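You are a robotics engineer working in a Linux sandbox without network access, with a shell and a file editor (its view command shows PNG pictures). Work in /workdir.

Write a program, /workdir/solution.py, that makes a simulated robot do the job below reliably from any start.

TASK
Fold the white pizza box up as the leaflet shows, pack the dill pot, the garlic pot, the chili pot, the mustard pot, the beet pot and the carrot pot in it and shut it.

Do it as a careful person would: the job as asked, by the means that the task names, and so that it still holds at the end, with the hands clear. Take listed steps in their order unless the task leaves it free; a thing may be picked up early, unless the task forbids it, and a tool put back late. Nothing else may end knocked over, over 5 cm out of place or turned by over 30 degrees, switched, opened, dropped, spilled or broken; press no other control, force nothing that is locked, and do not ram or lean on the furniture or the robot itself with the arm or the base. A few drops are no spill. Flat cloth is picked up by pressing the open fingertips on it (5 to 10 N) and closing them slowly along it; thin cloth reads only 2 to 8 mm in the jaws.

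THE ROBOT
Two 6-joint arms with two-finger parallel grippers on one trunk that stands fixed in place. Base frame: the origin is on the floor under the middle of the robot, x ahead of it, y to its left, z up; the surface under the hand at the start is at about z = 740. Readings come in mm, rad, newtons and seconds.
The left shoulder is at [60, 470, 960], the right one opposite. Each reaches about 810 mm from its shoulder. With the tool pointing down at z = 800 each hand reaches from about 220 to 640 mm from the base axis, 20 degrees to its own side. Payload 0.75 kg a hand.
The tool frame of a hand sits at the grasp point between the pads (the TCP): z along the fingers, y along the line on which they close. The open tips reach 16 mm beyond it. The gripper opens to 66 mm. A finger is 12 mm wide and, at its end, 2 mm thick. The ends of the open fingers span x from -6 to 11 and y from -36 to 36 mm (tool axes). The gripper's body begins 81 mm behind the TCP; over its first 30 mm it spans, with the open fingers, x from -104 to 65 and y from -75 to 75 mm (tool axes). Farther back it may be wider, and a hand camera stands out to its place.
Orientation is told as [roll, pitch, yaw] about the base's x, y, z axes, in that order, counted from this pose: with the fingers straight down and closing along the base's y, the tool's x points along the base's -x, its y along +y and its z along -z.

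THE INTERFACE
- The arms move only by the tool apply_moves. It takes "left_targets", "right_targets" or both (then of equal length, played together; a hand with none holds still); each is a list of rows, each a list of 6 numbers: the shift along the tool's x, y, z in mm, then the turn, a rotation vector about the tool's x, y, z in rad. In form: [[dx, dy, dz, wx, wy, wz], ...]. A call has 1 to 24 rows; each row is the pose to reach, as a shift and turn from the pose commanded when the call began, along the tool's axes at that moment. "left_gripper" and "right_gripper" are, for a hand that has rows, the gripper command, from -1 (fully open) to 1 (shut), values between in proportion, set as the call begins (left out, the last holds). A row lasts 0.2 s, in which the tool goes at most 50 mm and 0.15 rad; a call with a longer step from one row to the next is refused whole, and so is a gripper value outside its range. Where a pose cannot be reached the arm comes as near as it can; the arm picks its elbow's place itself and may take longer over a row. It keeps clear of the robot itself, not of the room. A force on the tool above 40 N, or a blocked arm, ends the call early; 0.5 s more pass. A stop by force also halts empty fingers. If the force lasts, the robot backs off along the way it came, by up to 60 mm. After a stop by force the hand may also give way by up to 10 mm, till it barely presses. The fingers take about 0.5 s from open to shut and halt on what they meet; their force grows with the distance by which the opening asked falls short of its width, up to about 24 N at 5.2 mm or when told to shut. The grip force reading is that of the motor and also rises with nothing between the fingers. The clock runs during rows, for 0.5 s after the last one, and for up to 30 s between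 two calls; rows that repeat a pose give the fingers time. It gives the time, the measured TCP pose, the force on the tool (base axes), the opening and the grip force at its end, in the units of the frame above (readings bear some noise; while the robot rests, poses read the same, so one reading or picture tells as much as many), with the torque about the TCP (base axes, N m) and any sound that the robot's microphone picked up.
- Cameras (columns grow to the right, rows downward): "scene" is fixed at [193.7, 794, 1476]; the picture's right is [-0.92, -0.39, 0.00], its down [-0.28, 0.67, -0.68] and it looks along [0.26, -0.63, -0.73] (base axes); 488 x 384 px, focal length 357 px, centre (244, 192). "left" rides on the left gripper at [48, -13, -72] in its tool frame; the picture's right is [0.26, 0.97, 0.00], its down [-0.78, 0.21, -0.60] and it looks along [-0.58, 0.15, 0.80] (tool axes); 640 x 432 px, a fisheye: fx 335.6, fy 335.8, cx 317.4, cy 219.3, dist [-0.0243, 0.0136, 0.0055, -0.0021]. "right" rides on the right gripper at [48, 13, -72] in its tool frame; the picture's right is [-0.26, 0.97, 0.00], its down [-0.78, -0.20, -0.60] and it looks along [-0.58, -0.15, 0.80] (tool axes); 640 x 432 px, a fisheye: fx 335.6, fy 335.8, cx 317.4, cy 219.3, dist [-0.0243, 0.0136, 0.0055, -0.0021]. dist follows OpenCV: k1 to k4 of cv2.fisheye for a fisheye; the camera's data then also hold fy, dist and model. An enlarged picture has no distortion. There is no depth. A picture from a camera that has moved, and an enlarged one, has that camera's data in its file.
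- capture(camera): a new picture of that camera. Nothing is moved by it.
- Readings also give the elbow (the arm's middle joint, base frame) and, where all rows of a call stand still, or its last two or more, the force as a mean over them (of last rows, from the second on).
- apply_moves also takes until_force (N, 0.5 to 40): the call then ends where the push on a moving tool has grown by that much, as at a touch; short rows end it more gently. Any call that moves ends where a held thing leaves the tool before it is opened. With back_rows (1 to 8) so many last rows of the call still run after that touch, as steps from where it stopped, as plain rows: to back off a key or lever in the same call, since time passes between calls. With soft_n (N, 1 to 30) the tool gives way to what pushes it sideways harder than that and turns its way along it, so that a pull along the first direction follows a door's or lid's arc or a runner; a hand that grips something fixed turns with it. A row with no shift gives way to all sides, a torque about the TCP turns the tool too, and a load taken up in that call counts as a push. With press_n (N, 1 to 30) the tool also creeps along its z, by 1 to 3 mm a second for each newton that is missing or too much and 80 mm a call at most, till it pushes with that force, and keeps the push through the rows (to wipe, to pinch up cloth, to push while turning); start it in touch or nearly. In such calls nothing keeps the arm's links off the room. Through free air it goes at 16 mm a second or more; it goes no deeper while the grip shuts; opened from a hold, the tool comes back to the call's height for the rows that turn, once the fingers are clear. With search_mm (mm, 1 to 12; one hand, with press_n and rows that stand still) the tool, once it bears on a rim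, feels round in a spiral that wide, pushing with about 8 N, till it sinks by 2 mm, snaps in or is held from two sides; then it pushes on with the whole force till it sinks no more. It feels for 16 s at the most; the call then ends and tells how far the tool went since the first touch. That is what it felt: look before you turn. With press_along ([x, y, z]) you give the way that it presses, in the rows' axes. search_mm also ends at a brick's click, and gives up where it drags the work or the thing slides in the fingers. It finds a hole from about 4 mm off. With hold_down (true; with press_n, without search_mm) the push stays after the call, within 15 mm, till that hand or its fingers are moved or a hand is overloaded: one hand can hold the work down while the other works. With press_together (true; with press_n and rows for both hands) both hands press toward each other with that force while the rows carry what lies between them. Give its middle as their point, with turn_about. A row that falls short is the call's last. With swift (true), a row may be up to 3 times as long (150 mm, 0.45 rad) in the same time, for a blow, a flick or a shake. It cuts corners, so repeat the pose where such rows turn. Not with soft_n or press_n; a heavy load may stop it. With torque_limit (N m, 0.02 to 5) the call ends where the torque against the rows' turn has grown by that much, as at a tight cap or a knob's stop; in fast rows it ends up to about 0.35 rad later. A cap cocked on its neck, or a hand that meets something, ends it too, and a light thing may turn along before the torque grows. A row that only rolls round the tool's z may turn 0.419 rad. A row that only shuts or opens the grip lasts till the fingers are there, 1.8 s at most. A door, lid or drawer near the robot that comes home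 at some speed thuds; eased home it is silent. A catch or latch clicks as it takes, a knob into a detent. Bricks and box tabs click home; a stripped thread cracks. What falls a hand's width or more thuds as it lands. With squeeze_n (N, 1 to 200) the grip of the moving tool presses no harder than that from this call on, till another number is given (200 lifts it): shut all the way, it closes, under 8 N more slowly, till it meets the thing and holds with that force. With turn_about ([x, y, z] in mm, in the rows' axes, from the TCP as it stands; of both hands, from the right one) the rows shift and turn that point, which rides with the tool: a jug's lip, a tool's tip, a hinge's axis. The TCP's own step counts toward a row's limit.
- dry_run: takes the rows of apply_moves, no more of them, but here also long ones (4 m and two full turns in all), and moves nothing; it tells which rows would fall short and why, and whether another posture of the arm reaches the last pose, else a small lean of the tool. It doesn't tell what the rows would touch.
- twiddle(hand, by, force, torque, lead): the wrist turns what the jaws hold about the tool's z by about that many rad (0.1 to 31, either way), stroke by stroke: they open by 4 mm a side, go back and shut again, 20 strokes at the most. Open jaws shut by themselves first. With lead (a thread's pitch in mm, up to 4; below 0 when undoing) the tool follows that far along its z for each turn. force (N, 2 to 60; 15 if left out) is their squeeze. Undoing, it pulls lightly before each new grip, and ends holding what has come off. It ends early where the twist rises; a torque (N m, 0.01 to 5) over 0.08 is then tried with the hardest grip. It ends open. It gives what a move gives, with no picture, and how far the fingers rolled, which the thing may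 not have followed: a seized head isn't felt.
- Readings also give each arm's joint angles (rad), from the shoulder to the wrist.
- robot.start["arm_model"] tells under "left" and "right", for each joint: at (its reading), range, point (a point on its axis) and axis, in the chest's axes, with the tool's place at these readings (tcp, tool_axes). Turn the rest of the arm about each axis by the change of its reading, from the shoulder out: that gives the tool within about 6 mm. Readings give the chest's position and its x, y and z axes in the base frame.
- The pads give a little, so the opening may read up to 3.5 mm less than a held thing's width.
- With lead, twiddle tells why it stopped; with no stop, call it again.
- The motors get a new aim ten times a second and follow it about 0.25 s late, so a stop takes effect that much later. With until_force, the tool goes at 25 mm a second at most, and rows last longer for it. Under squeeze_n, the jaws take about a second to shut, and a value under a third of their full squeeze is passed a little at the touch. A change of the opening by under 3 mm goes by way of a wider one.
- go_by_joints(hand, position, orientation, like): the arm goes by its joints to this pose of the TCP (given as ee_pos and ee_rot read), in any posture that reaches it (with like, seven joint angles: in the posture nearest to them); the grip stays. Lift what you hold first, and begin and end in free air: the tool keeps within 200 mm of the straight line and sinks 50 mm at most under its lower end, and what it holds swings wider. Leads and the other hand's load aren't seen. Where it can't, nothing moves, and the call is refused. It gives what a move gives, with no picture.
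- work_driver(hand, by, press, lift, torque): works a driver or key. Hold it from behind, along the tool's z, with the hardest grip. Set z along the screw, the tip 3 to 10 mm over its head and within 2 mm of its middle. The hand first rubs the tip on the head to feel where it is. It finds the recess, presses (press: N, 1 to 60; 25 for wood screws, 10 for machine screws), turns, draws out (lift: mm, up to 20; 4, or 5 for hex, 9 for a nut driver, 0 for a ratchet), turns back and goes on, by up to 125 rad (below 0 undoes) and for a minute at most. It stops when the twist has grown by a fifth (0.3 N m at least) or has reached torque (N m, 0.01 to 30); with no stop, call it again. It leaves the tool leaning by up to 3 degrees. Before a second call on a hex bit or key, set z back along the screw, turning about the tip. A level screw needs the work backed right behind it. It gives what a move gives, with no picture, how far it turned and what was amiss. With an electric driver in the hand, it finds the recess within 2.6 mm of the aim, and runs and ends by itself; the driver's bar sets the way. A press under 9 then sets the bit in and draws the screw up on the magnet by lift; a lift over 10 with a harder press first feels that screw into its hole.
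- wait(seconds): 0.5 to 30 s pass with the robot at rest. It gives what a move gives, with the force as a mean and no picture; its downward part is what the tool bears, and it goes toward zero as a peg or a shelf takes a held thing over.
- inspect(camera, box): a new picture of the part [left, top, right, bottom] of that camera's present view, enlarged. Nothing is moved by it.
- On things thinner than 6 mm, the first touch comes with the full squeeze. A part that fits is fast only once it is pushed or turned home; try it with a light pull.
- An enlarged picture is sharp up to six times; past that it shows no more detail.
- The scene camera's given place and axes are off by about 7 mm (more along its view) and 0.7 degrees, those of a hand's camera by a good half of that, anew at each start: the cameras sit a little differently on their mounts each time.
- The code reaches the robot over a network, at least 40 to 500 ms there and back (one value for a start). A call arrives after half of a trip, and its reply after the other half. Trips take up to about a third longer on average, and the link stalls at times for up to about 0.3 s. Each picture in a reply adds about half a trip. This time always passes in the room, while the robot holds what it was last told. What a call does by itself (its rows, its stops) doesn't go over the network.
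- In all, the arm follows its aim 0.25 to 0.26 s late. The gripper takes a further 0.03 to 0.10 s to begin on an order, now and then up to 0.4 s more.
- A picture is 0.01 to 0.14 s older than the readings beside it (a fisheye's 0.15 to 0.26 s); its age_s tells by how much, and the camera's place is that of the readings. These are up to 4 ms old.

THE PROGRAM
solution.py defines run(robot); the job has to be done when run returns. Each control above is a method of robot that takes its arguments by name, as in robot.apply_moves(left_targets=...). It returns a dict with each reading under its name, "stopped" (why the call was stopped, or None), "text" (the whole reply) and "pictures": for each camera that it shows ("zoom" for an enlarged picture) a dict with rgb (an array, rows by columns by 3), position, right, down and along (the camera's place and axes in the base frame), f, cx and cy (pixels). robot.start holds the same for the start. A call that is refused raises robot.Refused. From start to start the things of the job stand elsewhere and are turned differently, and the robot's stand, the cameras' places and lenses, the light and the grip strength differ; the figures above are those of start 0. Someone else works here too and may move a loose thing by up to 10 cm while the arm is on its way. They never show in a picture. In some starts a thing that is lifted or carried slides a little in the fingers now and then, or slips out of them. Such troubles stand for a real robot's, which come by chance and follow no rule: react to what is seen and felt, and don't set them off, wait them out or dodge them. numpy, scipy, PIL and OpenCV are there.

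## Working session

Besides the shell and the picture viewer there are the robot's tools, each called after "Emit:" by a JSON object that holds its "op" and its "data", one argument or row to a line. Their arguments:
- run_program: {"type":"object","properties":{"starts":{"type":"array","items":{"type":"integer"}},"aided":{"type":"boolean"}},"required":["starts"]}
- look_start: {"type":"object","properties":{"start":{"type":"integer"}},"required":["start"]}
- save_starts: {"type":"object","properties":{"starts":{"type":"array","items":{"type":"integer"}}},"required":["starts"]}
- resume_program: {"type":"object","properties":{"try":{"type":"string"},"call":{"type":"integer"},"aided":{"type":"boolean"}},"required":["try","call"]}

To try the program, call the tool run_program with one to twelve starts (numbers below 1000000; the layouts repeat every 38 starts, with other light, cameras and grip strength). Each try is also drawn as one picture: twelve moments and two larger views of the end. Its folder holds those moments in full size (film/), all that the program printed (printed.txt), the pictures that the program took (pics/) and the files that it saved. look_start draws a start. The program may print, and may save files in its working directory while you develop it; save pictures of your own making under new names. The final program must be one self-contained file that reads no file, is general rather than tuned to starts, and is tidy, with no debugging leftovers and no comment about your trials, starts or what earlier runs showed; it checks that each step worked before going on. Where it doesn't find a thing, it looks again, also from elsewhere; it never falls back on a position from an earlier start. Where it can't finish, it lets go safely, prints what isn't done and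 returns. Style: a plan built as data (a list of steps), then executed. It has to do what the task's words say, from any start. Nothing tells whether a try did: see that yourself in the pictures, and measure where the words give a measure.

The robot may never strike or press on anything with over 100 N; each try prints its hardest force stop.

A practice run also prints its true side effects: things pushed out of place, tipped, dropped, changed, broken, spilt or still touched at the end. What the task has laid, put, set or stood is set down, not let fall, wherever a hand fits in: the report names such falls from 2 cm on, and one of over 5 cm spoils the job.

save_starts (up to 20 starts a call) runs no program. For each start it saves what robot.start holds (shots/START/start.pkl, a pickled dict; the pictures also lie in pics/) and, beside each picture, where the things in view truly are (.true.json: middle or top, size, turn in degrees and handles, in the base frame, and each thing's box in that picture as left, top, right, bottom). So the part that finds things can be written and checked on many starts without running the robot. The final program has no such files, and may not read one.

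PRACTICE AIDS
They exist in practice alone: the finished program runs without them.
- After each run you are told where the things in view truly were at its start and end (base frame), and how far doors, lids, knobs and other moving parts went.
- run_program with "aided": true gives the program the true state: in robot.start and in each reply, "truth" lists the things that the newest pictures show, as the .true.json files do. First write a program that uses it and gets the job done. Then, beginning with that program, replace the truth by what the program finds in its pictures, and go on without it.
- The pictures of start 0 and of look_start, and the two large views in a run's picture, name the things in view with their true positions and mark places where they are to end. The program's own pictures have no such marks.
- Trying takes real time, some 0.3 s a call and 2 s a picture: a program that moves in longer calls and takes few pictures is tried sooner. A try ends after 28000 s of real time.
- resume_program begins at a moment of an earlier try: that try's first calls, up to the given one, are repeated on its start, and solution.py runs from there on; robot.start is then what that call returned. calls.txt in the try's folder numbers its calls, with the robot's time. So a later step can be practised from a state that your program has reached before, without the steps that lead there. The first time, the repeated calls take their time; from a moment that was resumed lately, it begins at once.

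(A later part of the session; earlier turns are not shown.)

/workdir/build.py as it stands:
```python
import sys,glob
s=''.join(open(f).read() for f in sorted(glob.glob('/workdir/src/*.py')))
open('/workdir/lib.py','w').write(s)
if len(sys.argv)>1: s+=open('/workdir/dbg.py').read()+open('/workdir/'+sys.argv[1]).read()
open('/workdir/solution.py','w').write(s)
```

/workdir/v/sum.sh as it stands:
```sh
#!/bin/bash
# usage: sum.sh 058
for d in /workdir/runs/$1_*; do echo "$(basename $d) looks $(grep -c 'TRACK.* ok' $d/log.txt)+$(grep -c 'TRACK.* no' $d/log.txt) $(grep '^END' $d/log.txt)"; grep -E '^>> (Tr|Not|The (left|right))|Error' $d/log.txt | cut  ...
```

```bash
cd /workdir; python build.py; bash v/sum.sh 070; cat v/seg.sh; for s in 1069 1071; do grep -n -B14 "not in the fingers" runs/070_start$s/log.txt | cut -c1-220; done
```

```text
070_start1003 looks 79+1 END 1663 t=2837 real 2891 fw=89 wt=87 iw=92 bw=88 l=95 lf=85 ls=90 lfe=90 lbe=89 llw=91 rs=90 rfe=90 rbe=90 rlw=92
070_start1008 looks 84+2 END 1710 t=2832 real 2918 fw=89 wt=85 iw=94 bw=88 l=94 lf=85 ls=90 lfe=90 lbe=90 llw=91 rs=90 rfe=90 rbe=90 rlw=92
070_start1025 looks 84+2 END 1600 t=2575 real 2766 fw=89 wt=88 iw=91 bw=88 l=95 lf=85 ls=90 lfe=90 lbe=89 llw=92 rs=90 rfe=90 rbe=90 rlw=89
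070_start1027 looks 87+2 END 1767 t=3398 real 3296 fw=89 wt=92 iw=87 bw=88 l=95 lf=85 ls=90 lfe=90 lbe=89 llw=90 rs=90 rfe=90 rbe=90 rlw=89
070_start1036 looks 82+1 END 1591 t=2833 real 2929 fw=89 wt=89 iw=90 bw=88 l=94 lf=86 ls=90 lfe=90 lbe=90 llw=89 rs=90 rfe=90 rbe=90 rlw=89
070_start104 looks 88+1 END 1777 t=2870 real 2948 fw=89 wt=87 iw=92 bw=88 l=94 lf=85 ls=90 lfe=90 lbe=90 llw=92 rs=90 rfe=90 rbe=90 rlw=89
      1 >> Not yet done: roll the inner wall over until its tabs click
070_start1056 looks 90+2 END 1801 t=2954 real 3149 fw=89 wt=90 iw=90 bw=88 l=95 lf=85 ls=90 lfe=90 lbe=89 llw=92 rs=90 rfe=90 rbe=90 rlw=88
      1 >> Not yet done: shut the lid
070_start1068 looks 86+2 END 1746 t=2969 real 3027 fw=89 wt=88 iw=91 bw=88 l=95 lf=85 ls=90 lfe=90 lbe=89 llw=92 rs=90 rfe=90 rbe=90 rlw=90
070_start1069 looks 85+1 END 1764 t=3434 real 3312 fw=89 wt=88 iw=91 bw=88 l=95 lf=85 ls=90 lfe=90 lbe=89 llw=91 rs=90 rfe=90 rbe=90 rlw=92
      1 >> Trouble (move pots out of the way): the garlic pot is not in the fingers
070_start1071 looks 82+1 END 1667 t=3223 real 3297 fw=89 wt=88 iw=91 bw=88 l=95 lf=85 ls=90 lfe=90 lbe=90 llw=92 rs=90 rfe=90 rbe=90 rlw=88
      1 >> Trouble (move pots out of the way): the dill pot is not in the fingers
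070_start1079 looks 83+1 END 1654 t=3278 real 3337 fw=89 wt=87 iw=92 bw=88 l=94 lf=85 ls=90 lfe=90 lbe=90 llw=92 rs=90 rfe=90 rbe=90 rlw=91
      1 >> Trouble (roll the inner wall over until its tabs click): the inner wall is not in the fingers
070_start99 looks 87+2 END 1799 t=3079 real 3245 fw=89 wt=87 iw=92 bw=88 l=95 lf=85 ls=90 lfe=90 lbe=90 llw=91 rs=90 rfe=90 rbe=90 rlw=89
#!/bin/bash
# seg.sh run pattern nlines
awk -v pat="$2" -v n="$3" '$0~"^== "pat{on=1} on{print; if(++c>=n) exit}' runs/$1/log.txt | sed -e 's/<[a-z_<]*:/:/' -e 's/ *$//' | cut -c1-170
53-56 to<carry<clear_way: r 315 -143 18 w 39/32 F 1 0 1 
54-57 carry<clear_way: r 315 -144 10 w 39/32 F -0 -1 5 
55-58 jaws<carry<clear_way: r 315 -145 9 w 54/0 F 0 1 1 
56-59 rise<carry<clear_way: r 316 -145 86 w 54/0 F 0 -0 -2 
57-60 swing<carry<clear_way: r 317 51 90 w 60/0 F -3 -5 -1 
58-61 swing<carry<clear_way: r 289 107 89 w 60/0 F -3 -7 -0 
59-62 jaws<picture<_p: r 289 107 88 w 60/0 F -3 -7 0 
60-63 POTS garl[291. 107.]e4
61-64 to<carry<clear_way: r 291 109 46 w 60/0 F 0 1 1 
62-65 correct<to<carry: r 291 106 38 w 60/0 F 2 5 -1 
63-66 correct<to<carry: r 291 106 37 w 60/0 F 4 6 -1 
64-67 to<carry<clear_way: r 291 105 6 w 60/0 F -2 -6 1 
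65-68 correct<to<carry: r 292 108 10 w 60/0 F -2 -6 0 
66-69 jaws<carry<clear_way: r 292 108 9 w 0/23 F -1 -3 -1 
67:>> Trouble (move pots out of the way): the garlic pot is not in the fingers
56-59 correct<to<carry: r 477 30 54 w 41/33 F 3 4 -2 
57-60 swing<carry<clear_way: r 587 -73 53 w 41/33 F 2 2 -0 
58-61 to<carry<clear_way: r 585 -71 19 w 41/33 F -3 -1 1 
59-62 carry<clear_way: r 586 -70 11 w 41/34 F 1 0 1 
60-63 jaws<carry<clear_way: r 586 -69 10 w 54/0 F 2 1 0 
61-64 rise<carry<clear_way: r 585 -70 79 w 54/0 F -1 0 -2 
62-65 swing<carry<clear_way: r 373 99 86 w 60/0 F 3 6 -1 
63-66 jaws<picture<_p: r 373 99 86 w 60/0 F 3 5 -1 
64-67 POTS dill[375.  98.]e2
65-68 to<carry<clear_way: r 374 99 44 w 60/0 F -0 0 0 
66-69 correct<to<carry: r 374 97 37 w 60/0 F -0 -0 -0 
67-70 correct<to<carry: r 375 98 44 w 60/0 F -1 -2 -1 
68-71 to<carry<clear_way: r 375 98 10 w 60/0 F -0 -0 0 
69-72 jaws<carry<clear_way: r 374 98 7 w 0/26 F -1 -2 0 
70:>> Trouble (move pots out of the way): the dill pot is not in the fingers
```

```bash
cd /workdir; cat src/7_plan.py
```

```text
# ---------------------------------------------------------------------------------------------------------- the plan

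def locate_blank(bot):
    """Find the blank, and calibrate the left hand on it. Each try looks from other places."""
    bot.box = found = None
    if bot.retries != 1:
        found = find_blank(Picture(bot.robot.capture(camera='scene')['pictures']['scene']))
    for y, heading in ((220, 0), (120, -60), (350, 40)):
        found = found or find_blank(bot.view(bot.left, vec(430, y, TABLE), heading, 400))
    if not found:
        return False
    bot.box = found
    box, arm, views = bot.box, bot.left, []
    for y, turn, tilt, height in ((40, 0, 15, 230), (150, 80, 20, 170), (-30, 150, 10, 150), (60, -70, 25, 150),
                                  (-20, -140, 5, 190)):
        target = box.at(0, y)
        ahead = bearing(target - SHOULDER['left'])
        R = tool(ahead + turn - 15 * bot.retries, -tilt)
        sight = R @ CAMERA_AXES[:, 2]
        for back in range(0, 260, 20):
            p = target + sight * height / sight[2] - R @ CAMERA_AT - back * level(ahead)
            p[0] = np.clip(p[0], 260, box.centre[0] + 40)
            if room('left', p, R) > .6:
                arm.swing(p, R, width=66)
                views.append(arm.picture())
                break
    arm.calibrate(views, box, True)
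    return True


def measure_room(bot):
    """See how far the table is bare beyond the lid."""
    end = max(bot.box.at(0, 353)[1], 480)
    bot.free_to = free_run(bot.view(bot.left, vec(430, end + 30, TABLE), 90, 330), bot.box)
    return bot.free_to > 440


def calibrate_right(bot):
    """Calibrate the right hand on the same blank, so that both hands agree. Each try looks from other places."""
    box, arm, views = bot.box, bot.right, []
    bot.left.park()
    at, axes = MOUNT['right']
    for y, turn, elevation, roll, distance in ((-60, 0, 45, 0, 280), (-90, 35, 40, -30, 260), (-40, -25, 55, 40, 260),
                                               (-100, 10, 35, -60, 250), (-80, -10, 40, 60, 240)):
        target, roll = box.at(0, y - 25 * bot.retries), roll + 12 * bot.retries
        for k in range(12):
            side, rise = bearing(SHOULDER['right'] - target) + turn * (1 - k / 14), max(25, elevation - 2.5 * k)
            sight, across = -cos(rise) * level(side) - sin(rise) * UP, level(side - 90)
            R = np.c_[across, np.cross(sight, across), sight] @ rot_z(roll) @ rot_x(-10) @ axes.T
            p = target - sight * (distance + 15 * k) - R @ at
            if room('right', p, R) > .7 and p[2] > TABLE + 90:
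                arm.swing(p, R, width=66)
                views.append(arm.picture())
                break
    arm.calibrate(views, box, False)
    return True


# A step's action returns whether it worked. `moves` names the hinges that a failed try may have left anywhere.
Step = namedtuple('Step', 'text action moves arguments tries', defaults=((), (), 3))
PLAN = [
    Step('find the blank', locate_blank),
    Step('measure the room on the table', measure_room),
    Step('calibrate the right hand', calibrate_right),
    Step('move pots out of the way', clear_way, tries=5),
    Step('fold up one side wall', raise_side, tuple(SIDES), tries=4),
    Step('fold up the other side wall', raise_side, tuple(SIDES), tries=4),
    Step('fold in the right front ear', fold_ear, ('right front ear',), ('right', 'front')),
    Step('fold in the left front ear', fold_ear, ('left front ear',), ('left', 'front')),
    Step('fold in the right back ear', fold_ear, ('right back ear',), ('right', 'back')),
    Step('fold in the left back ear', fold_ear, ('left back ear',), ('left', 'back')),
    Step('crease the inner wall', raise_flap, FRONT[1:], ('inner wall',)),
    Step('fold up the front wall', raise_front, FRONT),
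    Step('roll the inner wall over until its tabs click', roll_front, FRONT, tries=6),
    Step('fold up the right lid wing', raise_flap, ('right lid wing',), ('right lid wing',)),
    Step('fold up the left lid wing', raise_flap, ('left lid wing',), ('left lid wing',)),
    Step('fold up the lid flap', raise_flap, ('lid flap',), ('lid flap',)),
    Step('fold up the back wall and the lid', raise_lid, COVER),
    Step('pack the six pots', pack_pots, tries=8),
    Step('shut the lid', shut_lid, COVER, tries=6),
]


def let_go(bot):
    """Open the hands and draw them clear of the work."""
    for arm in (bot.right, bot.left):
        try:
            p, R = arm.pose()
            if p[2] < TABLE + 240:
                width = min(66, arm.opening() + 20) if arm.opening() > 1 else 0
                if room(arm.side, p + 3 * UP, R) > .1:
                    arm.go(*[(p + 3 * UP, R)] * 3, width=width, squeeze_n=200)
                else:
                    arm.jaws(width, squeeze_n=200)
                away = [p + 3 * UP - 50 * R[:, 2], p + 40 * UP - 25 * R[:, 2], p + 60 * UP]
                with suppress(Trouble):
                    arm.go((max(away, key=lambda at: min(room(arm.side, at, R), .3)), R), step=12)
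                    arm.rise(110)
            arm.park()
        except Exception as trouble:
            print(f'The {arm.side} hand is not clear: {trouble}')


def attempt(bot, step):
    """Do a step; after a failure let go, look at the box afresh and try again."""
    bot.misses = 0
    for bot.retries in range(step.tries):
        try:
            if bot.retries and bot.free_to:
                bot.look((0, 40), step.moves, 0, 370)
            if step.action(bot, *step.arguments):
                return True
            print(f'Not yet done: {step.text}')
        except Exception as trouble:  # whatever it is, the hands have to let go
            print(f'Trouble ({step.text}): {trouble}')
        let_go(bot)
    return False


def run(robot):
    bot = Bot(robot)
    for k, step in enumerate(PLAN):
        if not attempt(bot, step):
            print('Not done: ' + '; '.join(rest.text for rest in PLAN[k:]))
            return
    let_go(bot)
    print('The box is folded, packed and shut.')
```

```bash
cd /workdir; bash v/seg.sh 070_start1056 "shut the lid" 400 | grep -E "TRACK|>>|STOP|click|thud|==" | cut -c1-200; echo; for d in runs/070_*; do echo $d $(grep -ci click $d/log.txt) $(grep -ci thud $d/log.txt) $(grep -ci crack $d/log.txt); done; bash v/seg.sh 070_start104 "roll the inner" 300 | grep -E "TRACK|>>|STOP|lick|thud|==" | head -30
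```

```text
== shut the lid 1710 t=2731 real 2966
1714 TRACK 1 1.84 ok bw,l [402.1 164.1] -6.4 fw=89 wt=82 iw=98 bw=45 l=13 lf=72 ls=89 lfe=90 lbe=91 llw=93 rs=88 rfe=90 rbe=91 rlw=86 ERR [-0.1  1.7] -0.0 wt-8 iw+9 0.3s
1726 TRACK 1 1.62 ok  [411.5 204.1] -5.9 fw=90 wt=82 iw=98 bw=44 l=13 lf=72 ls=89 lfe=90 lbe=90 llw=93 rs=89 rfe=90 rbe=90 rlw=86 ERR [-0.2  1. ] 0.1 wt-8 iw+9 0.0s
1730 TRACK 1 1.97 ok bw,l [411.5 204.9] -6.0 fw=89 wt=82 iw=98 bw=45 l=11 lf=73 ls=89 lfe=90 lbe=91 llw=93 rs=88 rfe=90 rbe=91 rlw=85 ERR [-0.4  1.7] 0.1 wt-8 iw+9 l-4 0.
1774 TRACK 1 1.03 ok bw,l [407.1 207.9] -4.2 fw=90 wt=82 iw=98 bw=88 l=71 lf=87 ls=89 lfe=90 lbe=91 llw=93 rs=88 rfe=90 rbe=91 rlw=85 ERR [-0.9  2. ] 0.0 wt-8 iw+9 l-23 0
>> Not yet done: shut the lid
1778 TRACK 1 3.08 ok bw,l [407.7 204.5] -4.2 fw=93 wt=82 iw=98 bw=88 l=94 lf=87 ls=93 lfe=90 lbe=91 llw=93 rs=93 rfe=90 rbe=91 rlw=85 ERR [-0.  -1.4] 0.1 wt-8 iw+9 ls+4 0
1781 TRACK 1 3.19 ok bw,l [407.8 206.1] -4.2 fw=91 wt=82 iw=98 bw=87 l=94 lf=87 ls=93 lfe=90 lbe=91 llw=93 rs=93 rfe=90 rbe=91 rlw=85 ERR [-0.   0.2] 0.0 wt-8 iw+9 ls+4 r
1796 TRACK 1 3.24 ok bw,l [407.8 205.9] -4.2 fw=91 wt=82 iw=98 bw=88 l=94 lf=88 ls=93 lfe=90 lbe=91 llw=93 rs=93 rfe=90 rbe=91 rlw=85 ERR [ 0.  -0.1] -0.1 wt-8 iw+9 ls+4 
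1800 TRACK 1 3.19 ok bw,l [407.9 206.2] -4.1 fw=91 wt=82 iw=98 bw=88 l=94 lf=88 ls=93 lfe=90 lbe=91 llw=93 rs=93 rfe=90 rbe=91 rlw=85 ERR [0.1 0.2] -0.0 wt-8 iw+9 ls+4 rs
>> The box is folded, packed and shut.

runs/070_start1003 2 0 0
runs/070_start1008 2 0 0
runs/070_start1025 2 0 0
runs/070_start1027 2 0 0
runs/070_start1036 2 0 0
runs/070_start104 3 0 0
runs/070_start1056 2 0 0
runs/070_start1068 2 0 0
runs/070_start1069 2 0 0
runs/070_start1071 2 0 0
runs/070_start1079 3 0 0
runs/070_start99 2 0 0
== roll the inner wall over until its tabs click 921 t=1380 real 1508
933 TRACK 1 1.62 ok  [411.3 226.9] -5.6 fw=45 wt=24 iw=58 ls=83 lfe=79 lbe=87 rs=71 rfe=81 rbe=89 ERR [0.3 0.2] 0.0 wt+18 iw-18 0.1s
936 TRACK 1 2.02 ok ls,rs [411.  226.7] -5.7 fw=45 wt=24 iw=58 ls=84 lfe=81 lbe=87 rs=71 rfe=81 rbe=89 ERR [-0. -0.] -0.0 wt+18 iw-18 0.2s
954 TRACK 1 2.14 ok rs [401.5 228.9] -6.5 fw=45 wt=24 iw=57 ls=82 lfe=81 lbe=86 rs=84 rfe=81 rbe=89 ERR [0.3 0.1] 0.0 wt+18 iw-19 0.1s
957 TRACK 1 2.45 ok fw,wt,iw [400.9 228.7] -6.5 fw=44 wt=24 iw=59 ls=83 lfe=82 lbe=86 rs=83 rfe=82 rbe=89 ERR [-0.3 -0.1] 0.0 wt+18 iw-17 0.3s
1033 TRACK 1 1.56 ok fw,wt,iw [404.1 242.2] -6.3 fw=52 wt=33 iw=82 ls=83 lfe=90 lbe=86 rs=84 rfe=90 rbe=89 ERR [0.6 0.4] -0.1 lfe+7 rfe+7 0.1s
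>> Not yet done: roll the inner wall over until its tabs click
1039 TRACK 1 1.35 ok fw,wt,iw [403.5 241.7] -6.2 fw=55 wt=3 iw=59 ls=83 lfe=90 lbe=86 rs=84 rfe=91 rbe=89 ERR [-0.1 -0.1] 0.1 wt-29 iw-23 lfe+7 rfe+8 0.2s
1049 TRACK 1 1.39 ok  [414.  226.1] -5.3 fw=55 wt=1 iw=58 ls=84 lfe=91 lbe=87 rs=83 rfe=92 rbe=89 ERR [-0. -0.] 0.0 wt-30 iw-24 lfe+9 rfe+10 0.1s
1052 TRACK 1 1.55 ok ls,rs [414.9 227.7] -5.5 fw=58 wt=4 iw=60 ls=82 lfe=93 lbe=87 rs=83 rfe=96 rbe=90 ERR [0.7 1.6] -0.1 fw+7 wt-28 iw-22 lfe+11 rfe+13 0.3s
1070 TRACK 1 1.37 ok ls [420.6 225.3] -5.1 fw=56 wt=1 iw=58 ls=83 lfe=94 lbe=87 rs=84 rfe=95 rbe=89 ERR [ 0.4 -0.2] 0.3 fw+6 wt-30 iw-24 lfe+11 rfe+13 0.2s
1073 TRACK 1 1.42 ok fw,wt,iw [421.2 226.3] -5.3 fw=63 wt=2 iw=58 ls=82 lfe=96 lbe=87 rs=83 rfe=96 rbe=90 ERR [1.  1.4] 0.1 fw+13 wt-29 iw-24 lfe+13 rfe+14 0.2s
1115 jaws: A -14 1 13 B 1 1 13 ph -0 w 14/0 F 1 0 1 | 90 82 98 90 90 89 89 | -3 2 1 2 !! heard: click, click
1128 TRACK 1 0.79 no fw,wt,iw [421.8 227.3] -3.8 fw=90 wt=82 iw=98 ls=79 lfe=85 lbe=87 rs=89 rfe=90 rbe=89 ERR [0.1 0. ] 0.1 wt-6 iw+7 ls-10 lfe-4 0.1s
1131 TRACK 2 1.33 ok fw,wt,iw [422.1 227.3] -3.7 fw=90 wt=82 iw=98 ls=88 lfe=90 lbe=87 rs=89 rfe=90 rbe=89 ERR [0.6 0.2] 0.2 wt-6 iw+7 0.2s
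== fold up the right lid wing 1131 t=1687 real 1875
1134 TRACK 1 1.84 ok rlw [422.5 227.4] -3.6 fw=90 wt=82 iw=98 ls=88 lfe=90 lbe=87 rs=89 rfe=90 rbe=88 ERR [-0.3  0.5] 0.2 wt-6 iw+7 0.1s
1159 TRACK 1 2.23 ok rlw [403.5 228.7] -4.5 fw=90 wt=82 iw=98 ls=88 lfe=90 lbe=87 rs=89 rfe=90 rbe=87 rlw=22 ERR [0.4 0.4] 0.1 wt-6 iw+7 0.2s
1185 TRACK 1 1.91 ok rlw [385.3 238. ] -9.5 fw=90 wt=82 iw=98 ls=88 lfe=90 lbe=87 rs=89 rfe=90 rbe=88 rlw=43 ERR [-0.4  0.3] 0.0 wt-6 iw+7 0.2s
```

```bash
cd /workdir; cat src/5_fold.py | sed -n 1,400p
```

```text
# ----------------------------------------------------------------------------------------------------------- folding

class Site:
    """A hinge at which the left hand works. Its x axis points across the hinge, toward the flap.

    The inner finger is planted on the card and holds it down while the outer finger works the flap. A pose is given
    by the inner fingertip, the lean that lifts the outer finger, the jaws' width and a swivel about the vertical.
    """

    STROKE = (((-13, 0, 3), -3, 66), ((-13, 0, 3), 44, 45), ((-40, 0, 3), 30, 20), ((-13, 0, 90), 0, 66))

    def __init__(self, bot, hinge, facing, moved=(), keys=STROKE, flips=(1, -1)):
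        self.bot, self.arm, self.box = bot, bot.left, bot.box
        self.hinge, self.facing, self.moved, self.keys, self.flips = hinge, facing, moved, keys, flips
        self.down = self.outward = self.swivel = 0
        self.spot = None
        self.home = self.box.centre.copy()
        self.choose_posture()

    def choose_posture(self):
        """Choose which finger is the inner one and how the tool tilts along the hinge."""
        self.origin, self.axes = self.box.at(*self.hinge), rot_z(self.box.yaw + self.facing)
        options = []
        for self.flip, self.tilt in product(self.flips, (0, 10, -10, 18, -18, 25, -25)):
            free = min(room('left', *self.pose(*key)) for key in self.keys)
            roll = abs(inverse('left', *self.pose(*self.keys[0]))[5]) if free > 0 else 0
            options.append((min(free, 1) - abs(self.tilt) / 40 - roll / 30, free, self.flip, self.tilt))
        _, self.free, self.flip, self.tilt = max(options)

    def look(self, height=215):
        self.bot.look(self.hinge, self.moved, bearing(-self.pose(*self.keys[0])[1][:, 0]), height)
        self.choose_posture()

    def pose(self, tip, lean, width, swivel=None):
        m = self.axes @ rot_z(self.swivel if swivel is None else swivel) @ rot_y(-lean) @ rot_x(self.tilt)
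        across, along = self.flip * m[:, 0], -m[:, 2]
        R = np.c_[np.cross(across, along), across, along]
        corner = 2 * max(0, sin(lean)) + 5.5 * abs(sin(self.tilt))
        return self.origin + self.axes @ vec(*tip) + corner * UP + m[:, 0] * width / 2 - R @ TIP, R

    def tip(self):
        return (self.arm.tip(-self.flip) - self.origin) @ self.axes

    def here(self, z=3):
        return vec(*self.tip()[:2], z)

    def lean(self):
        return np.degrees(np.arcsin(self.flip * self.arm.pose()[1][2, 1]))

    def holding(self):
        return self.arm.grip_force() > 5

    def press(self, tip, lean, width=None, rows=1, mode='track', again=True, pull=0, jaws=None, **options):
        """Move while the inner finger presses down."""
        pose = self.pose(tip, lean, self.arm.opening() if width is None else width)
        for _ in range(3):
            push = pull - self.down * UP - self.outward * self.axes[:, 0]
            stop = self.arm.go(*[pose] * rows, width=jaws, mode=mode, push=push, finger=-self.flip, **options)
            if not stop or not again:
                return stop
            mode = 'fresh'
            self.down *= .75 if 'force' in stop else 1
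        return stop

    def regulate(self, force, gain=.4):
        """Bring the push toward the force wanted."""
        if not self.bot.last['stopped']:
            self.down += gain * (force - self.arm.pressing())
        self.down = np.clip(self.down, force - 9, force + 6)

    def slide_jaws(self, lean, width, force, step=7):
        """Move the outer finger while the inner one stays planted."""
        start = self.arm.opening()
        if abs(width - start) < 3.2:  # the gripper would go there by way of a wider opening
            return
        for w in np.linspace(start, width, max(1, int(np.ceil(abs(width - start) / step))) + 1)[1:]:
            self.regulate(force, .3)
            self.press(self.spot, lean, w, jaws=w)

    def hover(self, tip, lean, width, z=80):
        self.arm.rise(min(z, 80))
        self.arm.swing(*self.pose((tip[0], tip[1], z), lean, width), width=width, squeeze_n=200)

    def plant(self, tip, lean, width, force=9):
        self.spot, self.down, self.outward = vec(*tip), 0, 0
        self.arm.to(self.pose(self.spot + 5 * UP, lean, width), step=15, width=width, squeeze_n=200)
        self.arm.go(self.pose(tip, lean, width), step=2)
        self.down = .45 * force
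        self.press(tip, lean, width, mode='hold')
        if self.tip()[2] > 11:
            raise Trouble('the finger did not come down on the card')

    def leave(self, *way):
        """Lift off through poses given from the planted spot."""
        self.down = 0
        self.arm.go(*[self.pose(self.spot + shift, lean, width) for shift, lean, width in way])

    def stroke(self, angle, inset, width):
        """Squeeze the flap's edge and lean, which breaks its crease.

        Returns True if the edge slid up the outer finger instead; the inner finger then stays planted.
        """
        arm = self.arm
        self.plant((-inset, 0, 3), -2.5, width)
        self.regulate(10)
        self.press((.5 - inset, 0, 3), -2.5, width - 6, 3, 'hold', jaws=width - 12, squeeze_n=7)
        width, tip = arm.opening(), self.here()
        self.down, self.outward = 18, 4
        arm.go(self.pose(tip, -4.4, width), self.pose(tip, -2.4, width), mode='track', finger=-self.flip,
               push=-self.down * UP - self.outward * self.axes[:, 0])
        self.outward = 7
        self.regulate(22)
        self.press(tip, -2.4, width, 3, 'hold', jaws=width - 20, squeeze_n=16)
        if angle > 14 and arm.opening() < width - 14:
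            self.spot, self.down, self.outward = self.here(), min(self.down, 18), 0
            return True
        for lean in (4, 14, 24, 34, 44):
            self.regulate(22)
            if not self.press(self.here(), lean, again=False, turn=.06) and not self.holding():
                break
        if self.holding():
            self.bot.wait(8)
        self.release()
        return False

    def release(self):
        """Open, draw the box back to where it lay and lift off."""
        back = self.spot + (self.home - self.box.centre) @ self.axes
        self.spot, self.down, self.outward, lean = self.here(), min(self.down, 8), 0, self.lean()
        self.press(self.spot, lean, mode='hold')
        self.slide_jaws(lean, 66, 9, 30)
        way = (back - self.here()) * [1, 1, 0]
        if norm(way) > 5:
            self.regulate(9)
            self.press(self.here() + way * min(1, 28 / norm(way)), lean, 66, mode='fresh', step=12,
                       pull=3 * self.axes @ way / norm(way))
        self.spot = self.here()
        self.leave(((0, 0, 12), lean, 66), ((8, 0, 55), 0, 66))

    def lift_flap(self, length):
        """Get the outer finger behind the flap, with the inner one planted at the hinge."""
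        for _ in range(8):
            angle = self.box.total(*self.moved)
            width = min(66, length * cos(max(0, angle - 6)) + 18)
            self.hover((-13, 0), -3, width, 70)
            if angle > 38:
                self.plant((-10, 0, 3), -1, width, 25)
                self.down = 18
                self.slide_jaws(0, width - 14, 18)
                return
            if self.stroke(angle, 13, width):
                return
            self.look()
        raise Trouble('the flap does not come up')

    def clamp(self, most):
        """Pinch the flap upright and lean it inward."""
        self.press(self.spot, -2, squeeze_n=200)
        if self.arm.opening() > 30:
            self.slide_jaws(-2, 26, 17, 10)
        self.press(self.spot, 8)
        self.slide_jaws(8, 3, 17, 10)
        self.press(self.spot, 8, 2, 2, 'hold', jaws=0)
        for lean in (.6 * most, most):
            self.regulate(16)
            self.press(self.spot, lean, 2, turn=.08)
        self.bot.wait(5)
        self.down = 12
        self.press(self.spot, 4, 2)
        self.slide_jaws(4, 50, 9, 25)
        self.leave(((0, 0, 5), 4, 50))

    def overbend(self, length, angle):
        """Bend the standing flap well past upright, so that it springs back only to about upright."""
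        def width_for(inset):
            return (inset * sin(angle) + 1.5 + 1.5 * cos(angle)) / sin(angle - 28)

        inset = min(40, 59 - length * cos(self.box.total(*self.moved)))
        self.hover((-inset, 0), 1, 66, 70)
        self.plant((-inset, 0, 3), 1, 66, 25)
        self.down = 20
        self.slide_jaws(3, inset + 12, 20, 12)
        self.press(self.spot, 28, turn=.08)
        self.slide_jaws(28, width_for(inset) + 6, 20)
        inset = -self.tip()[0]
        self.slide_jaws(28, width_for(inset) + 1, 20)
        self.bot.wait(15)
        self.down = 15
        self.slide_jaws(28, inset + 8, 14, 8)
        self.press(self.spot, 8)
        self.slide_jaws(8, 66, 8, 20)
        self.leave(((0, 0, 77), 8, 66))


Flap = namedtuple('Flap', 'hinge facing length hinges bend stands lean', defaults=(42,))
FLAPS = {'left side': Flap((-86.5, 0), 180, 47.9, ('left side',), 152, 80),
         'right side': Flap((86.5, 0), 0, 47.9, ('right side',), 152, 80),
         'inner wall': Flap((0, -144), -90, 47.5, ('wall top', 'inner wall'), 150, 76),
         'left lid wing': Flap((-82.3, 240), 180, 39.5, ('left lid wing',), 155, 87),
         'right lid wing': Flap((82.3, 240), 0, 39.5, ('right lid wing',), 155, 87),
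         'lid flap': Flap((0, 311), 90, 42.3, ('lid flap',), 132, 60)}


def flap_site(bot, name):
    flap = FLAPS[name]
    return Site(bot, flap.hinge, flap.facing, flap.hinges)


def stand_flap(bot, name):
    """Fold a flat flap up so that it stays up."""
    flap, site = FLAPS[name], flap_site(bot, name)
    site.look()
    if bot.box.total(*flap.hinges) < 56:
        site.lift_flap(flap.length)
        site.clamp(flap.lean)
        site.look()
    for more in (0, 5, 10):
        angle = bot.box.total(*flap.hinges)
        if not 50 < angle < flap.stands:
            break
        if settle_box(bot):
            site.look()
        site.overbend(flap.length, flap.bend + more)
        site.look()
    return bot.box.total(*flap.hinges) > flap.stands - 4


def work_pose(bot, reach=372, farthest=225, nearest=None):
    """Where both hands work well on a box that extends this far toward the lid's end."""
    y = min(max(bot.box.centre[1], nearest or bot.clear_from), bot.free_to - reach, farthest)
    x = np.interp(y, (105, 165, 225), (374, 403, 415))
    return vec(x, y, bot.box.centre[2]), np.interp(y, (105, 165), (-12, -6))


def drag_blank(bot, goal):
    """Press on the flat base and draw it along."""
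    site = Site(bot, (0, 20), -90, keys=(((0, 0, 3), 3, 20),))
    site.hover((0, 0), 3, 20)
    site.plant((0, 0, 3), 3, 20)
    site.regulate(8)
    way = goal - bot.box.centre
    site.press(site.spot + way @ site.axes, 3, 20, mode='fresh', step=12, pull=3 * way / norm(way))
    site.spot = site.here()
    site.leave(((0, 0, 77), 3, 20))
    bot.box.centre = goal
    bot.look()


def move_box(bot, goal, yaw):
    """Pinch a standing side wall and slide the box to a pose."""
    box, arm = bot.box, bot.left
    options = []
    for (name, m), along, heading, tilt in product(SIDES.items(), (0, -45, 45), (90, -90), (0, 12, -12, 24, -24)):
        if box.angle[name] > 60:
            held = vec(m * (86.5 + 24 * cos(box.angle[name])), along, 25)
            way = []
            for u in (0, .5, 1):
                turned = box.yaw + u * (yaw - box.yaw)
                R = tool(turned + heading, tilt)
                way.append((box.centre + u * (goal - box.centre) + rot_z(turned) @ held - R @ TIP, R))
            free = min(room('left', p + lift * UP, R) for p, R in way for lift in (0, 60))
            rolls = [inverse('left', *pose)[5] for pose in way] if free > 0 else [0]
            if np.ptp(rolls) < 3:
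                options.append((min(free, 1) - abs(tilt) / 60 - abs(along) / 200 - abs(rolls[0]) / 30, way))
    way = max(options, key=lambda option: option[0])[1]
    p, R = way[0]
    arm.rise(75)
    arm.swing(p + 55 * UP, R, width=44, squeeze_n=200)
    arm.to(way[0], step=15, within=1.5)
    arm.jaws(0, 4)
    if not 1 < arm.opening() < 8:
        raise Trouble('the side wall is not in the fingers')
    stop = arm.go(*[(p + UP, R) for p, R in way[1:]], step=12, turn=.06)
    if not stop:
        arm.to(way[-1], within=2, tries=1)
        box.centre, box.yaw = goal, yaw
    arm.jaws(30)
    bot.look(height=330 if box.total(*COVER) > 10 else 215)
    if norm(goal - box.centre) > 20 or abs(yaw - box.yaw) > 8:
        raise Trouble('the box did not follow the hand')


def settle_box(bot, *limits):
    """Bring the box to its work pose, once a side wall stands. Returns whether it was moved."""
    box, (goal, yaw) = bot.box, work_pose(bot, *limits)
    if max(box.angle[name] for name in SIDES) < 60 or (norm(goal - box.centre) < 17 and abs(yaw - box.yaw) < 6):
        return False
    move_box(bot, goal, yaw)
    return True


def raise_flap(bot, name):
    settle_box(bot)
    return stand_flap(bot, name)


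def raise_side(bot):
    """Stand up the side wall that is easier to reach among those still down."""
    settle_box(bot)
    todo = [name for name in SIDES if name not in bot.finished]
    name = max(todo, key=lambda n: min(flap_site(bot, n).free, 1.5) - abs(flap_site(bot, n).tilt) / 20)
    if flap_site(bot, name).free < .7 and len(todo) == 2:
        drag_blank(bot, work_pose(bot)[0])
    if stand_flap(bot, name):
        bot.finished.add(name)
    return name in bot.finished


# Each pass plants the inner finger, then sweeps the outer one round it behind the ear. Points count from the ear's
# hinge, along the unfolded ear and inward; the sweep is given as (angle of the ear, distance from its hinge).
EarPass = namedtuple('EarPass', 'below plant start sweep unwind seconds')
EAR_PASSES = [EarPass(36, (7, 48), (24, -15.8), ((0, 22), (18, 25), (38, 36), (58, 45), (75, 48)), 0, 8),
              EarPass(66, (-23, 23), (40, 5), ((55, 26), (80, 26), (105, 29), (127, 32)), -28, 8),
              EarPass(77, (-41, 27), (25, 25), ((90, 32), (112, 35), (128, 38), (139, 41)), -8, 15)]
# The back ears have to stay square, or the back wall jams under them.
SQUARE_PASS = EarPass(86, (-45, 16), (20, 22), ((90, 24), (112, 25), (130, 28), (143, 33), (150, 38)), 0, 15)


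def ear_site(bot, side, end, ear_pass):
    """The site of a pass at an ear, where its finger is planted, and the swivel and width along its sweep."""
    m, n = SIDES[f'{side} side'], 1 if end == 'back' else -1
    outer = [vec(*ear_pass.start, 0)] + [r * level(e) + 1.5 * level(e - 90) for e, r in ear_pass.sweep]
    sweep = [(m * n * bearing(d), min(66, norm(d))) for d in outer - vec(*ear_pass.plant, 0)]
    spot = vec(ear_pass.plant[0], m * n * ear_pass.plant[1], 3)
    keys = [(spot, 2, width, swivel) for swivel, width in sweep]
    return Site(bot, (m * 86.5, n * 88.2), 90 * n, (f'{side} {end} ear',), keys), spot, sweep


def fold_ear(bot, side, end):
    """Swing an ear in, past square, so that it stays in."""
    settle_box(bot)
    name, passes = f'{side} {end} ear', EAR_PASSES if end == 'front' else EAR_PASSES[:2] + [SQUARE_PASS]
    ear_site(bot, side, end, EAR_PASSES[0])[0].look()
    for _ in range(5):
        ear_pass = next((p for p in passes if bot.box.angle[name] < p.below), None)
        if ear_pass is None:
            break
        if ear_site(bot, side, end, ear_pass)[0].free < .35:
            move_box(bot, bot.box.centre + [-20, 0, 0], bot.box.yaw)
        site, spot, sweep = ear_site(bot, side, end, ear_pass)
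        site.swivel = sweep[0][0]
        outside = spot + 7 * level(site.swivel)
        site.hover(outside, 1.5, 66)
        bot.left.go(site.pose(outside + 12 * UP, 1.5, 66), step=15)
        site.plant(spot, 1.5, 66, 25)
        site.down = 17
        for site.swivel, width in sweep[1:]:
            lean = np.degrees(1.8 / max(width, 20))
            site.press(spot, lean, turn=.08)
            site.regulate(19)
            site.press(spot, lean, width, 2, jaws=width)
        bot.wait(ear_pass.seconds)
        site.slide_jaws(5, 26, 14, 20)
        site.swivel += ear_pass.unwind * np.sign(spot[1])
        site.press(spot, 4, 26)
        site.slide_jaws(3, 56, 9, 15)
        site.leave(((0, 0, 77), 3, 56))
        site.look()
    return bot.box.angle[name] > passes[-1].below - 4


def straighten_sides(bot):
    """Push the side walls upright again where they have sagged outward."""
    bot.look((0, -30), tuple(SIDES), height=240)
    for name in SIDES:
        if bot.box.angle[name] < 83:
            site = flap_site(bot, name)
            site.hover((-22, 0), 2, 66, 75)
            site.plant((-22, 0, 3), 2, 66, 20)
            site.down = 12
            site.slide_jaws(9, 22, 12, 15)
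            bot.wait(3)
            site.slide_jaws(5, 56, 9, 20)
            site.leave(((0, 0, 75), 5, 56))
            site.look()


def on_inner_wall(box, r):
    """A point on the inner wall's outer face, r from its hinge, in the front wall's site."""
    a, b, c = np.cumsum([box.angle[name] for name in FRONT])
    return 1.5 * UP + 47.9 * rising(a) + 6.8 * rising(b) + r * rising(c) + 1.5 * rising(c - 90)


def prop_front(site, angle):
    """Plant the inner finger on the base and push the front wall up to this angle with the outer one."""
    box, arm = site.box, site.arm
    for _ in range(6):
        ridge, edge = on_inner_wall(box, 0)[0], on_inner_wall(box, 47)[0]
        if box.angle['front wall'] > 38:
            x = max(ridge - 61, min(ridge + edge - 66, -28) / 2)
            site.hover((x, 0), -2.5, 66, 100)
            arm.go(site.pose((x, 0, 12), -2.5, 66), step=15)
            site.plant((x, 0, 3), 0, 66, 25)
            site.down = 16
            break
        inset = min(14, 63 - max(ridge + 1, edge - 5))
        site.hover((8 - inset, 0), -2.5, 66, 95)
        arm.go(site.pose((8 - inset, 0, 45), -2.5, 66), site.pose((-inset, 0, 12), -2.5, 66), step=15)
        if site.stroke(box.angle['front wall'], inset, 66):
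```

```bash
cd /workdir; cat src/5_fold.py | sed -n 400,740p
```

```text
        if site.stroke(box.angle['front wall'], inset, 66):
            break
        arm.rise(95)
        site.look()
    else:
        raise Trouble('the front wall does not come up')
    site.press(site.spot, -2, squeeze_n=200)
    width = 32.4 + .73 * (90 - angle) - .819 * site.spot[0]
    site.slide_jaws(-2, min(width, arm.opening()), 16)
    site.press(site.spot, 40, turn=.08)
    site.slide_jaws(40, width, 16)


def raise_front(bot):
    """Fold the front wall up against the ears."""
    settle_box(bot)
    site = Site(bot, (0, -91.7), -90, FRONT)
    site.look()
    prop_front(site, 96)
    bot.wait(10)
    site.slide_jaws(40, 66, 9, 12)
    site.leave(((-45, 0, 55), 40, 66), ((-25, 0, 100), 10, 66))
    site.look()
    return bot.box.angle['front wall'] > 42


class Hold:
    """The right hand's shut fingertips, which press on the box and keep it still while the left hand works."""

    def __init__(self, bot, poses, force, left_poses, card=None):
        """Take the pose that is freest and keeps farthest from the left hand and from the card."""
        self.arm, self.push = bot.right, 0
        left = np.concatenate([balls('left', *pose, 50) for pose in left_poses])
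        options = []
        for p, R in poses:
            if room('right', p, R) > .1 and min(room('right', p + 45 * UP, R), room('right', *self.above(p, R))) > .25:
                q = inverse('right', p, R)
                aim = forward('right', q + strain('right', q, -force * UP))[:2]
                margins = [room('right', p, R), room('right', *aim) + .3]
                if min(margins) > 0:
                    body = balls('right', p, R)
                    margins.append((min(gap(left, body), gap(left, balls('right', *aim)) + 10) - 8) / 24)
                    margins.append(2 if card is None else (gap(card, body) + 2) / 10)
                    options.append((min(margins) + np.minimum(margins, 2).mean() / 5, p, R))
        if not options:
            raise Trouble('the right hand cannot reach the box')
        self.pose = p, R = max(options, key=lambda option: option[0])[1:]
        self.arm.swing(*self.above(p, R), width=0, squeeze_n=200)
        self.arm.to((p + 45 * UP, R), (p + 16 * UP, R), step=20, within=1.2, tries=3)
        self.arm.go((p + 3 * UP, R), step=3)

    @staticmethod
    def above(p, R):
        return p + 60 * UP - 40 * R[:, 2], R

    @classmethod
    def on_front(cls, bot, places, height, force, left_poses):
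        """The fingers lie nearly level across the top of the front wall."""
        box, poses = bot.box, []
        for x, turn, (tilt, spin) in product(places, range(-40, 1, 10), ((62, 60), (56, 90), (62, -60), (62, 120))):
            R = tool(box.yaw + 90 + turn, tilt, spin)
            poses.append((box.at(x, -78, height) - R @ TIP, R))
        return cls(bot, poses, force, left_poses)

    @classmethod
    def on_base(cls, bot, force, left_poses, card):
        box, poses = bot.box, []
        for y, turn, tilt, spin in product((-26, -34), (-30, -15, 0), (18, 24, 30, 36), (0, 90, 135, 180, -135, -90)):
            R = tool(box.yaw + 90 + turn, tilt, spin)
            poses.append((box.at(-35, y, 3) - R @ TIP, R))
        return cls(bot, poses, force, left_poses, card)

    def press(self, force):
        """Bring the downward push to about this force."""
        for _ in range(5):
            missing = force - self.arm.pressing()
            if self.push and abs(missing) < 3.5:
                return
            self.push = np.clip(self.push + np.clip(.75 * missing, -15, 9), 2, force + 4)
            if self.arm.go(self.pose, mode='hold', push=-self.push * UP):
                self.push *= .7
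                self.arm.go(self.pose, push=-self.push * UP)
                return
            if self.arm.pose()[0][2] < self.pose[0][2] - 14:
                self.arm.bot.misses += 1
                self.leave()
                raise Trouble('the right hand has missed the box')

    def leave(self, *way):
        """Ease off and draw back; `way` gives steps as (up, back along the fingers)."""
        self.arm.go(self.pose, mode='hold')
        p, R = self.arm.pose()
        way = way or ((12, 0), (45, 0))
        if self.arm.go(*[(p + up * UP - back * R[:, 2], R) for up, back in way], self.above(p, R), step=20):
            self.arm.go(self.above(p, R), step=20)
        self.arm.park()


# The inner fingertip (x, z), the lean and the jaws' width: out from under the inner wall and onto it; then round it.
ROLL_OVER = [(-18, 10, 40, 66), (-40, 10, 25, 66), (-57, 14, 0, 66), (-58, 94, 0, 66)]
ROLL_DOWN = [(-30, 90, 0, 48), (-30, 50, 0, 44), (-33, 37, 0, 40), (-32, 36, 0, 35)]
ROLL_PINCH = [(-30, 28, 0, 31), (-27, 20, 0, 26), (-22, 15, 0, 21), (-18, 13, 0, 15), (-13, 12, 0, 10)]
# The right hand's push and the jaws' width. The pinch brings the tabs over their slots; eased, it lets them sink.
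SEATING = [(19, 9), (31, 9), (31, 0), (31, 9), (31, 13), (12, 0), (26, 0), (26, 14), (34, 0), (34, 9), (34, 13),
           (12, 0), (12, 14), (33, 14)]
ROLLED = {'front wall': 90, 'wall top': 82, 'inner wall': 98, 'left front ear': 90, 'right front ear': 90}


def front_locked(bot):
    """Whether the tabs have clicked and the front wall stays upright; loose card would spring back."""
    locked = abs(bot.box.angle['front wall'] - 90) < 7 and (bot.clicks > 0 or bot.retries > 1)
    bot.fixed = ROLLED if locked else {}
    bot.box.angle.update(bot.fixed)
    return locked


def roll_front(bot):
    """Roll the inner wall over the ears and press its tabs home."""
    if front_locked(bot):
        return True
    settle_box(bot)
    straighten_sides(bot)
    box, arm = bot.box, bot.left
    keys = [((x, 0, z), lean, width) for x, z, lean, width in ROLL_OVER + ROLL_DOWN[::2] + ROLL_PINCH[-1:]]
    site = Site(bot, (48, -91.7), -90, FRONT, keys + [((-20, 0, 100), -3, 66)], flips=(-1,))
    site.look()
    prop_front(site, 84)
    box.angle['front wall'], bot.clicks = 86, 0
    hold = Hold.on_front(bot, (-64, -52), 55, 28, [site.pose(*key) for key in keys])
    hold.press(16)
    site.slide_jaws(40, 66, 9, 15)
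    arm.go(*[site.pose((x, 0, z), lean, width) for x, z, lean, width in ROLL_OVER], step=15)
    for x, z, lean, width in ROLL_DOWN:
        arm.go(*[site.pose((x, 0, z), lean, width)] * 2, step=6, width=width)
    hold.press(12)
    for x, z, lean, width in ROLL_PINCH:
        site.down = 7
        site.press((x, 0, z), lean, width, 2, jaws=width)
        if site.tip()[2] > z + 18:
            raise Trouble('the inner wall does not fold down')
    arm.jaws(0)
    if not 6 < arm.opening() < 13:
        raise Trouble('the inner wall is not in the fingers')
    for force, width in SEATING:
        if bot.clicks:
            break
        hold.press(force)
        arm.jaws(width, squeeze_n=16 if width else 200)
    if bot.clicks:
        arm.jaws(14)
        hold.press(32)
        bot.wait(8)
    box.angle.update(ROLLED)
    hold.leave()
    width = 30 if bot.clicks else 66
    site.spot = site.here(site.tip()[2])
    arm.go(*[site.pose(site.spot + [-.7 * (width - 15), 0, 2], 0, width)] * 3, width=width, squeeze_n=200)
    site.leave(((-.7 * (width - 15), 0, 90), 0, width))
    site.look()
    return front_locked(bot)


LID_BEND = 124


class Lid(Site):
    """The back wall and the lid, which swing about the back wall's hinge from 0 (flat) to 180 (shut)."""

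    RAISING = ((220, 0, 15), 0, 3), ((165, 0, 30), -20, 66), ((108, 0, 200), 50, 3), ((-145, 0, 195), -20, 66)
    SHUTTING = ((60, 0, 190), -20, 66), ((-145, 0, 195), -20, 66), ((-167, 0, 59), 32, 37), ((-175, 0, 55), -10, 24)

    def __init__(self, bot, keys, across=0):
        super().__init__(bot, (across, 91.6), 90, COVER, keys)
        self.hold = None

    def angle(self):
        back, lid = self.box.angle['back wall'], self.box.total(*COVER)
        x, _, z = 48.5 * rising(back) + 171 * rising(lid)
        return lid if back > 80 else np.degrees(np.arctan2(z, x))

    def look(self, height=370):
        self.bot.left.rise(height - 110)
        heading = bearing(-self.pose(*self.keys[0])[1][:, 0])
        pic = self.bot.look((0, 110 if self.angle() < 150 else 0), COVER, heading, height)
        self.choose_posture()
        return pic

    def is_shut(self):
        """Look at the lid. While a pot shows, it has sprung open, whatever its outline suggests."""
        pic = self.look()
        if self.angle() > 150 and any(in_box(self.box, p) for p in find_pots(pic, self.box).values()):
            self.box.angle.update({'back wall': 46, 'lid': 46, 'lid flap': 74})
            self.look()
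            return False
        return self.box.total(*COVER) > 175

    @staticmethod
    def corner(angle):
        """Where the lid meets its flap."""
        return 1.5 * UP + 48.5 * rising(min(angle, 90)) + 171 * rising(angle)

    def pinching(self, angle):
        """The pose that holds the lid by its flap."""
        lean = max(0, angle - 7)
        return self.pose(self.corner(angle) + 13 * rising(lean + 90) - [1, 0, 0], lean, 2)

    def pushing(self, angle, lean=-20, width=66, inward=0, away=0):
        """The pose with the outer finger behind the lid, just short of the corner."""
        along, short = max(angle, 70), np.interp(angle, (70, 120), (22, 30)) + inward
        tip = self.corner(angle) - short * rising(along) + (1.5 + away) * rising(along - 90)
        tip[2] = max(tip[2], 4)
        return self.pose(tip - width * rising(lean), lean, width)

    def height(self):
        """How high the outer finger rests on the lid."""
        return self.arm.tip(self.flip)[2] - self.origin[2]

    def steady(self):
        """Renew the right hand's push on the box, if it holds it."""
        if self.hold:
            self.hold.arm.anchor()
            self.hold.press(16)

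    def push_to(self, end):
        """Come down behind the lid and swing it forward."""
        start = min(self.angle(), 85)
        p, R = self.pushing(start, away=8)
        self.arm.swing(p - 70 * R[:, 2], R, width=66, squeeze_n=200)
        self.arm.to((p, R), step=15, within=2, tries=2)
        if self.arm.go(*[self.pushing(a) for a in np.arange(start, end, 5)], self.pushing(end), step=12):
            raise Trouble('the lid does not swing')

    def push_through(self, keys):
        for angle, lean, width, *inward in keys:
            way = [self.pushing(angle, lean, width, *inward)] * 2
            stop = self.arm.go(*way, step=6, width=width)
            if stop and 'force' not in stop:  # the lid has only slid in the fingers
                self.arm.anchor()
                self.steady()
                stop = self.arm.go(*way, step=6, width=width)
            if stop:
                raise Trouble('the lid does not go down')

    def tuck(self, inward):
        """Bend the flap and lower the lid. Returns False if the flap comes to stand on the front wall."""
        self.push_through(tucking(inward))
        if self.height() > 81.5 + self.bot.retries / 2:
            return False
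        self.push_through(TUCK_RELEASE)
        return self.height() < 79 + self.bot.retries / 2


def raise_lid(bot):
    """Break the back wall's and the lid's creases, so that the lid stands open."""
    settle_box(bot, 350, 150)
    box, arm, lid = bot.box, bot.left, Lid(bot, Lid.RAISING)
    if box.total(*COVER) < 4:
        bot.look(FLAPS['lid flap'].hinge)
        lid.choose_posture()
    card = box.bent(COVER, (90, LID_BEND - 90)).balls()
    hold = Hold.on_base(bot, 22, [lid.pinching(58), lid.pushing(LID_BEND)], card)
    hold.press(22)
    if box.total(*COVER) < 4:
        inside_flap = lid.corner(0) + [-13, 0, 13]
        lid.hover(inside_flap, 0, 48, 75)
        arm.to(lid.pose(inside_flap, 0, 48), step=15, within=1.5)
        arm.to(lid.pose(inside_flap, 0, 28), step=6, width=28)
        arm.go(*[lid.pinching(0)] * 3, width=0)
        if not 1 < arm.opening() < 7:
            raise Trouble('the lid flap is not in the fingers')
        hold.press(22)
        if arm.go(*[lid.pinching(a) for a in range(4, 59, 6)], step=15):
            raise Trouble('the lid does not lift')
        bot.wait(6)
        arm.go(*[lid.pinching(a) for a in (50, 42, 34, 28)], step=15)
        arm.jaws(40)
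        p, R = arm.pose()
        arm.go((p - 55 * R[:, 2], R), width=66)
        box.angle.update({'back wall': 16, 'lid': 0})
        lid.look()
    hold.press(22)
    lid.push_to(LID_BEND)
    bot.wait(20)
    arm.go(*[lid.pushing(a) for a in range(LID_BEND - 5, 49, -5)], step=12)
    p, R = arm.pose()
    arm.go((p - 70 * R[:, 2], R), step=12)
    box.angle.update({'back wall': 42, 'lid': 15})
    hold.leave()
    lid.look()
    return box.angle['back wall'] > 37 - 6 * bot.retries


# The lid's angle, the lean and the jaws' width. The outer finger brings the lid down; the inner one tucks its flap in.
SHUT_DOWN = [(138, -14, 66), (145, -7, 66), (152, 0, 66)]
TUCK_RELEASE = [(170.5, 10, 42), (170.5, -10, 44)]


def tucking(inward):
    """The rest of the way; the fingers reach this much farther in while they bend the flap."""
    return [(162, 12, 66), (161, 16, 56), (161, 22, 44)] + [(angle, 35, 32, inward) for angle in (161, 165, 168, 170)]


def lower_lid(bot, lid):
    """Swing the lid down and tuck its flaps inside the walls."""
    if lid.angle() < 140:  # else the lid is already in the way of the right hand
        if settle_box(bot, 300, 225, 205):
            lid.look()
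        way = [lid.pushing(*key) for key in SHUT_DOWN + tucking(4) + TUCK_RELEASE]
        corner = -77.5 + 5 * bot.misses - 2 * bot.retries  # farther in after a miss, else farther from the flap
        lid.hold = Hold.on_front(bot, (corner,), 50, 16, way)
        lid.steady()
    lid.push_to(130)
    lid.steady()
    lid.push_through(SHUT_DOWN)
    if not any(lid.tuck(inward) for inward in (4, 7, 10)):
        raise Trouble('the lid flap stands on the front wall')
    if lid.hold:
        lid.hold.leave((4, 6), (8, 30))


def shut_lid(bot):
    """Lower the lid, press it home and see that it stays shut."""
    arm, lid = bot.left, Lid(bot, Lid.SHUTTING, 35)
    if lid.is_shut():
        arm.swing(*lid.pushing(160, -10, 44), width=44, squeeze_n=200)
    else:
        lower_lid(bot, lid)
    arm.go(lid.pushing(173, -10, 44), step=6, width=44)
    if lid.height() > 75:
        raise Trouble('the lid flap does not go inside the front wall')
    arm.go(*[lid.pushing(angle, -10, 44) for angle in (177, 180)], step=6)
    arm.go(*[lid.pushing(180, -10, 44)] * 2, mode='hold', push=-8 * UP, finger=lid.flip)
    bot.wait(20)
    p, R = arm.pose()
    for z in (3, 8, 16, 30, 60, 120):
        arm.go((p + z * UP, R), step=6)
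    bot.box.angle.update({'back wall': 88, 'lid': 93, 'lid flap': 88})
    if not lid.is_shut():
        return False
    bot.wait(20)
    return lid.is_shut()
```

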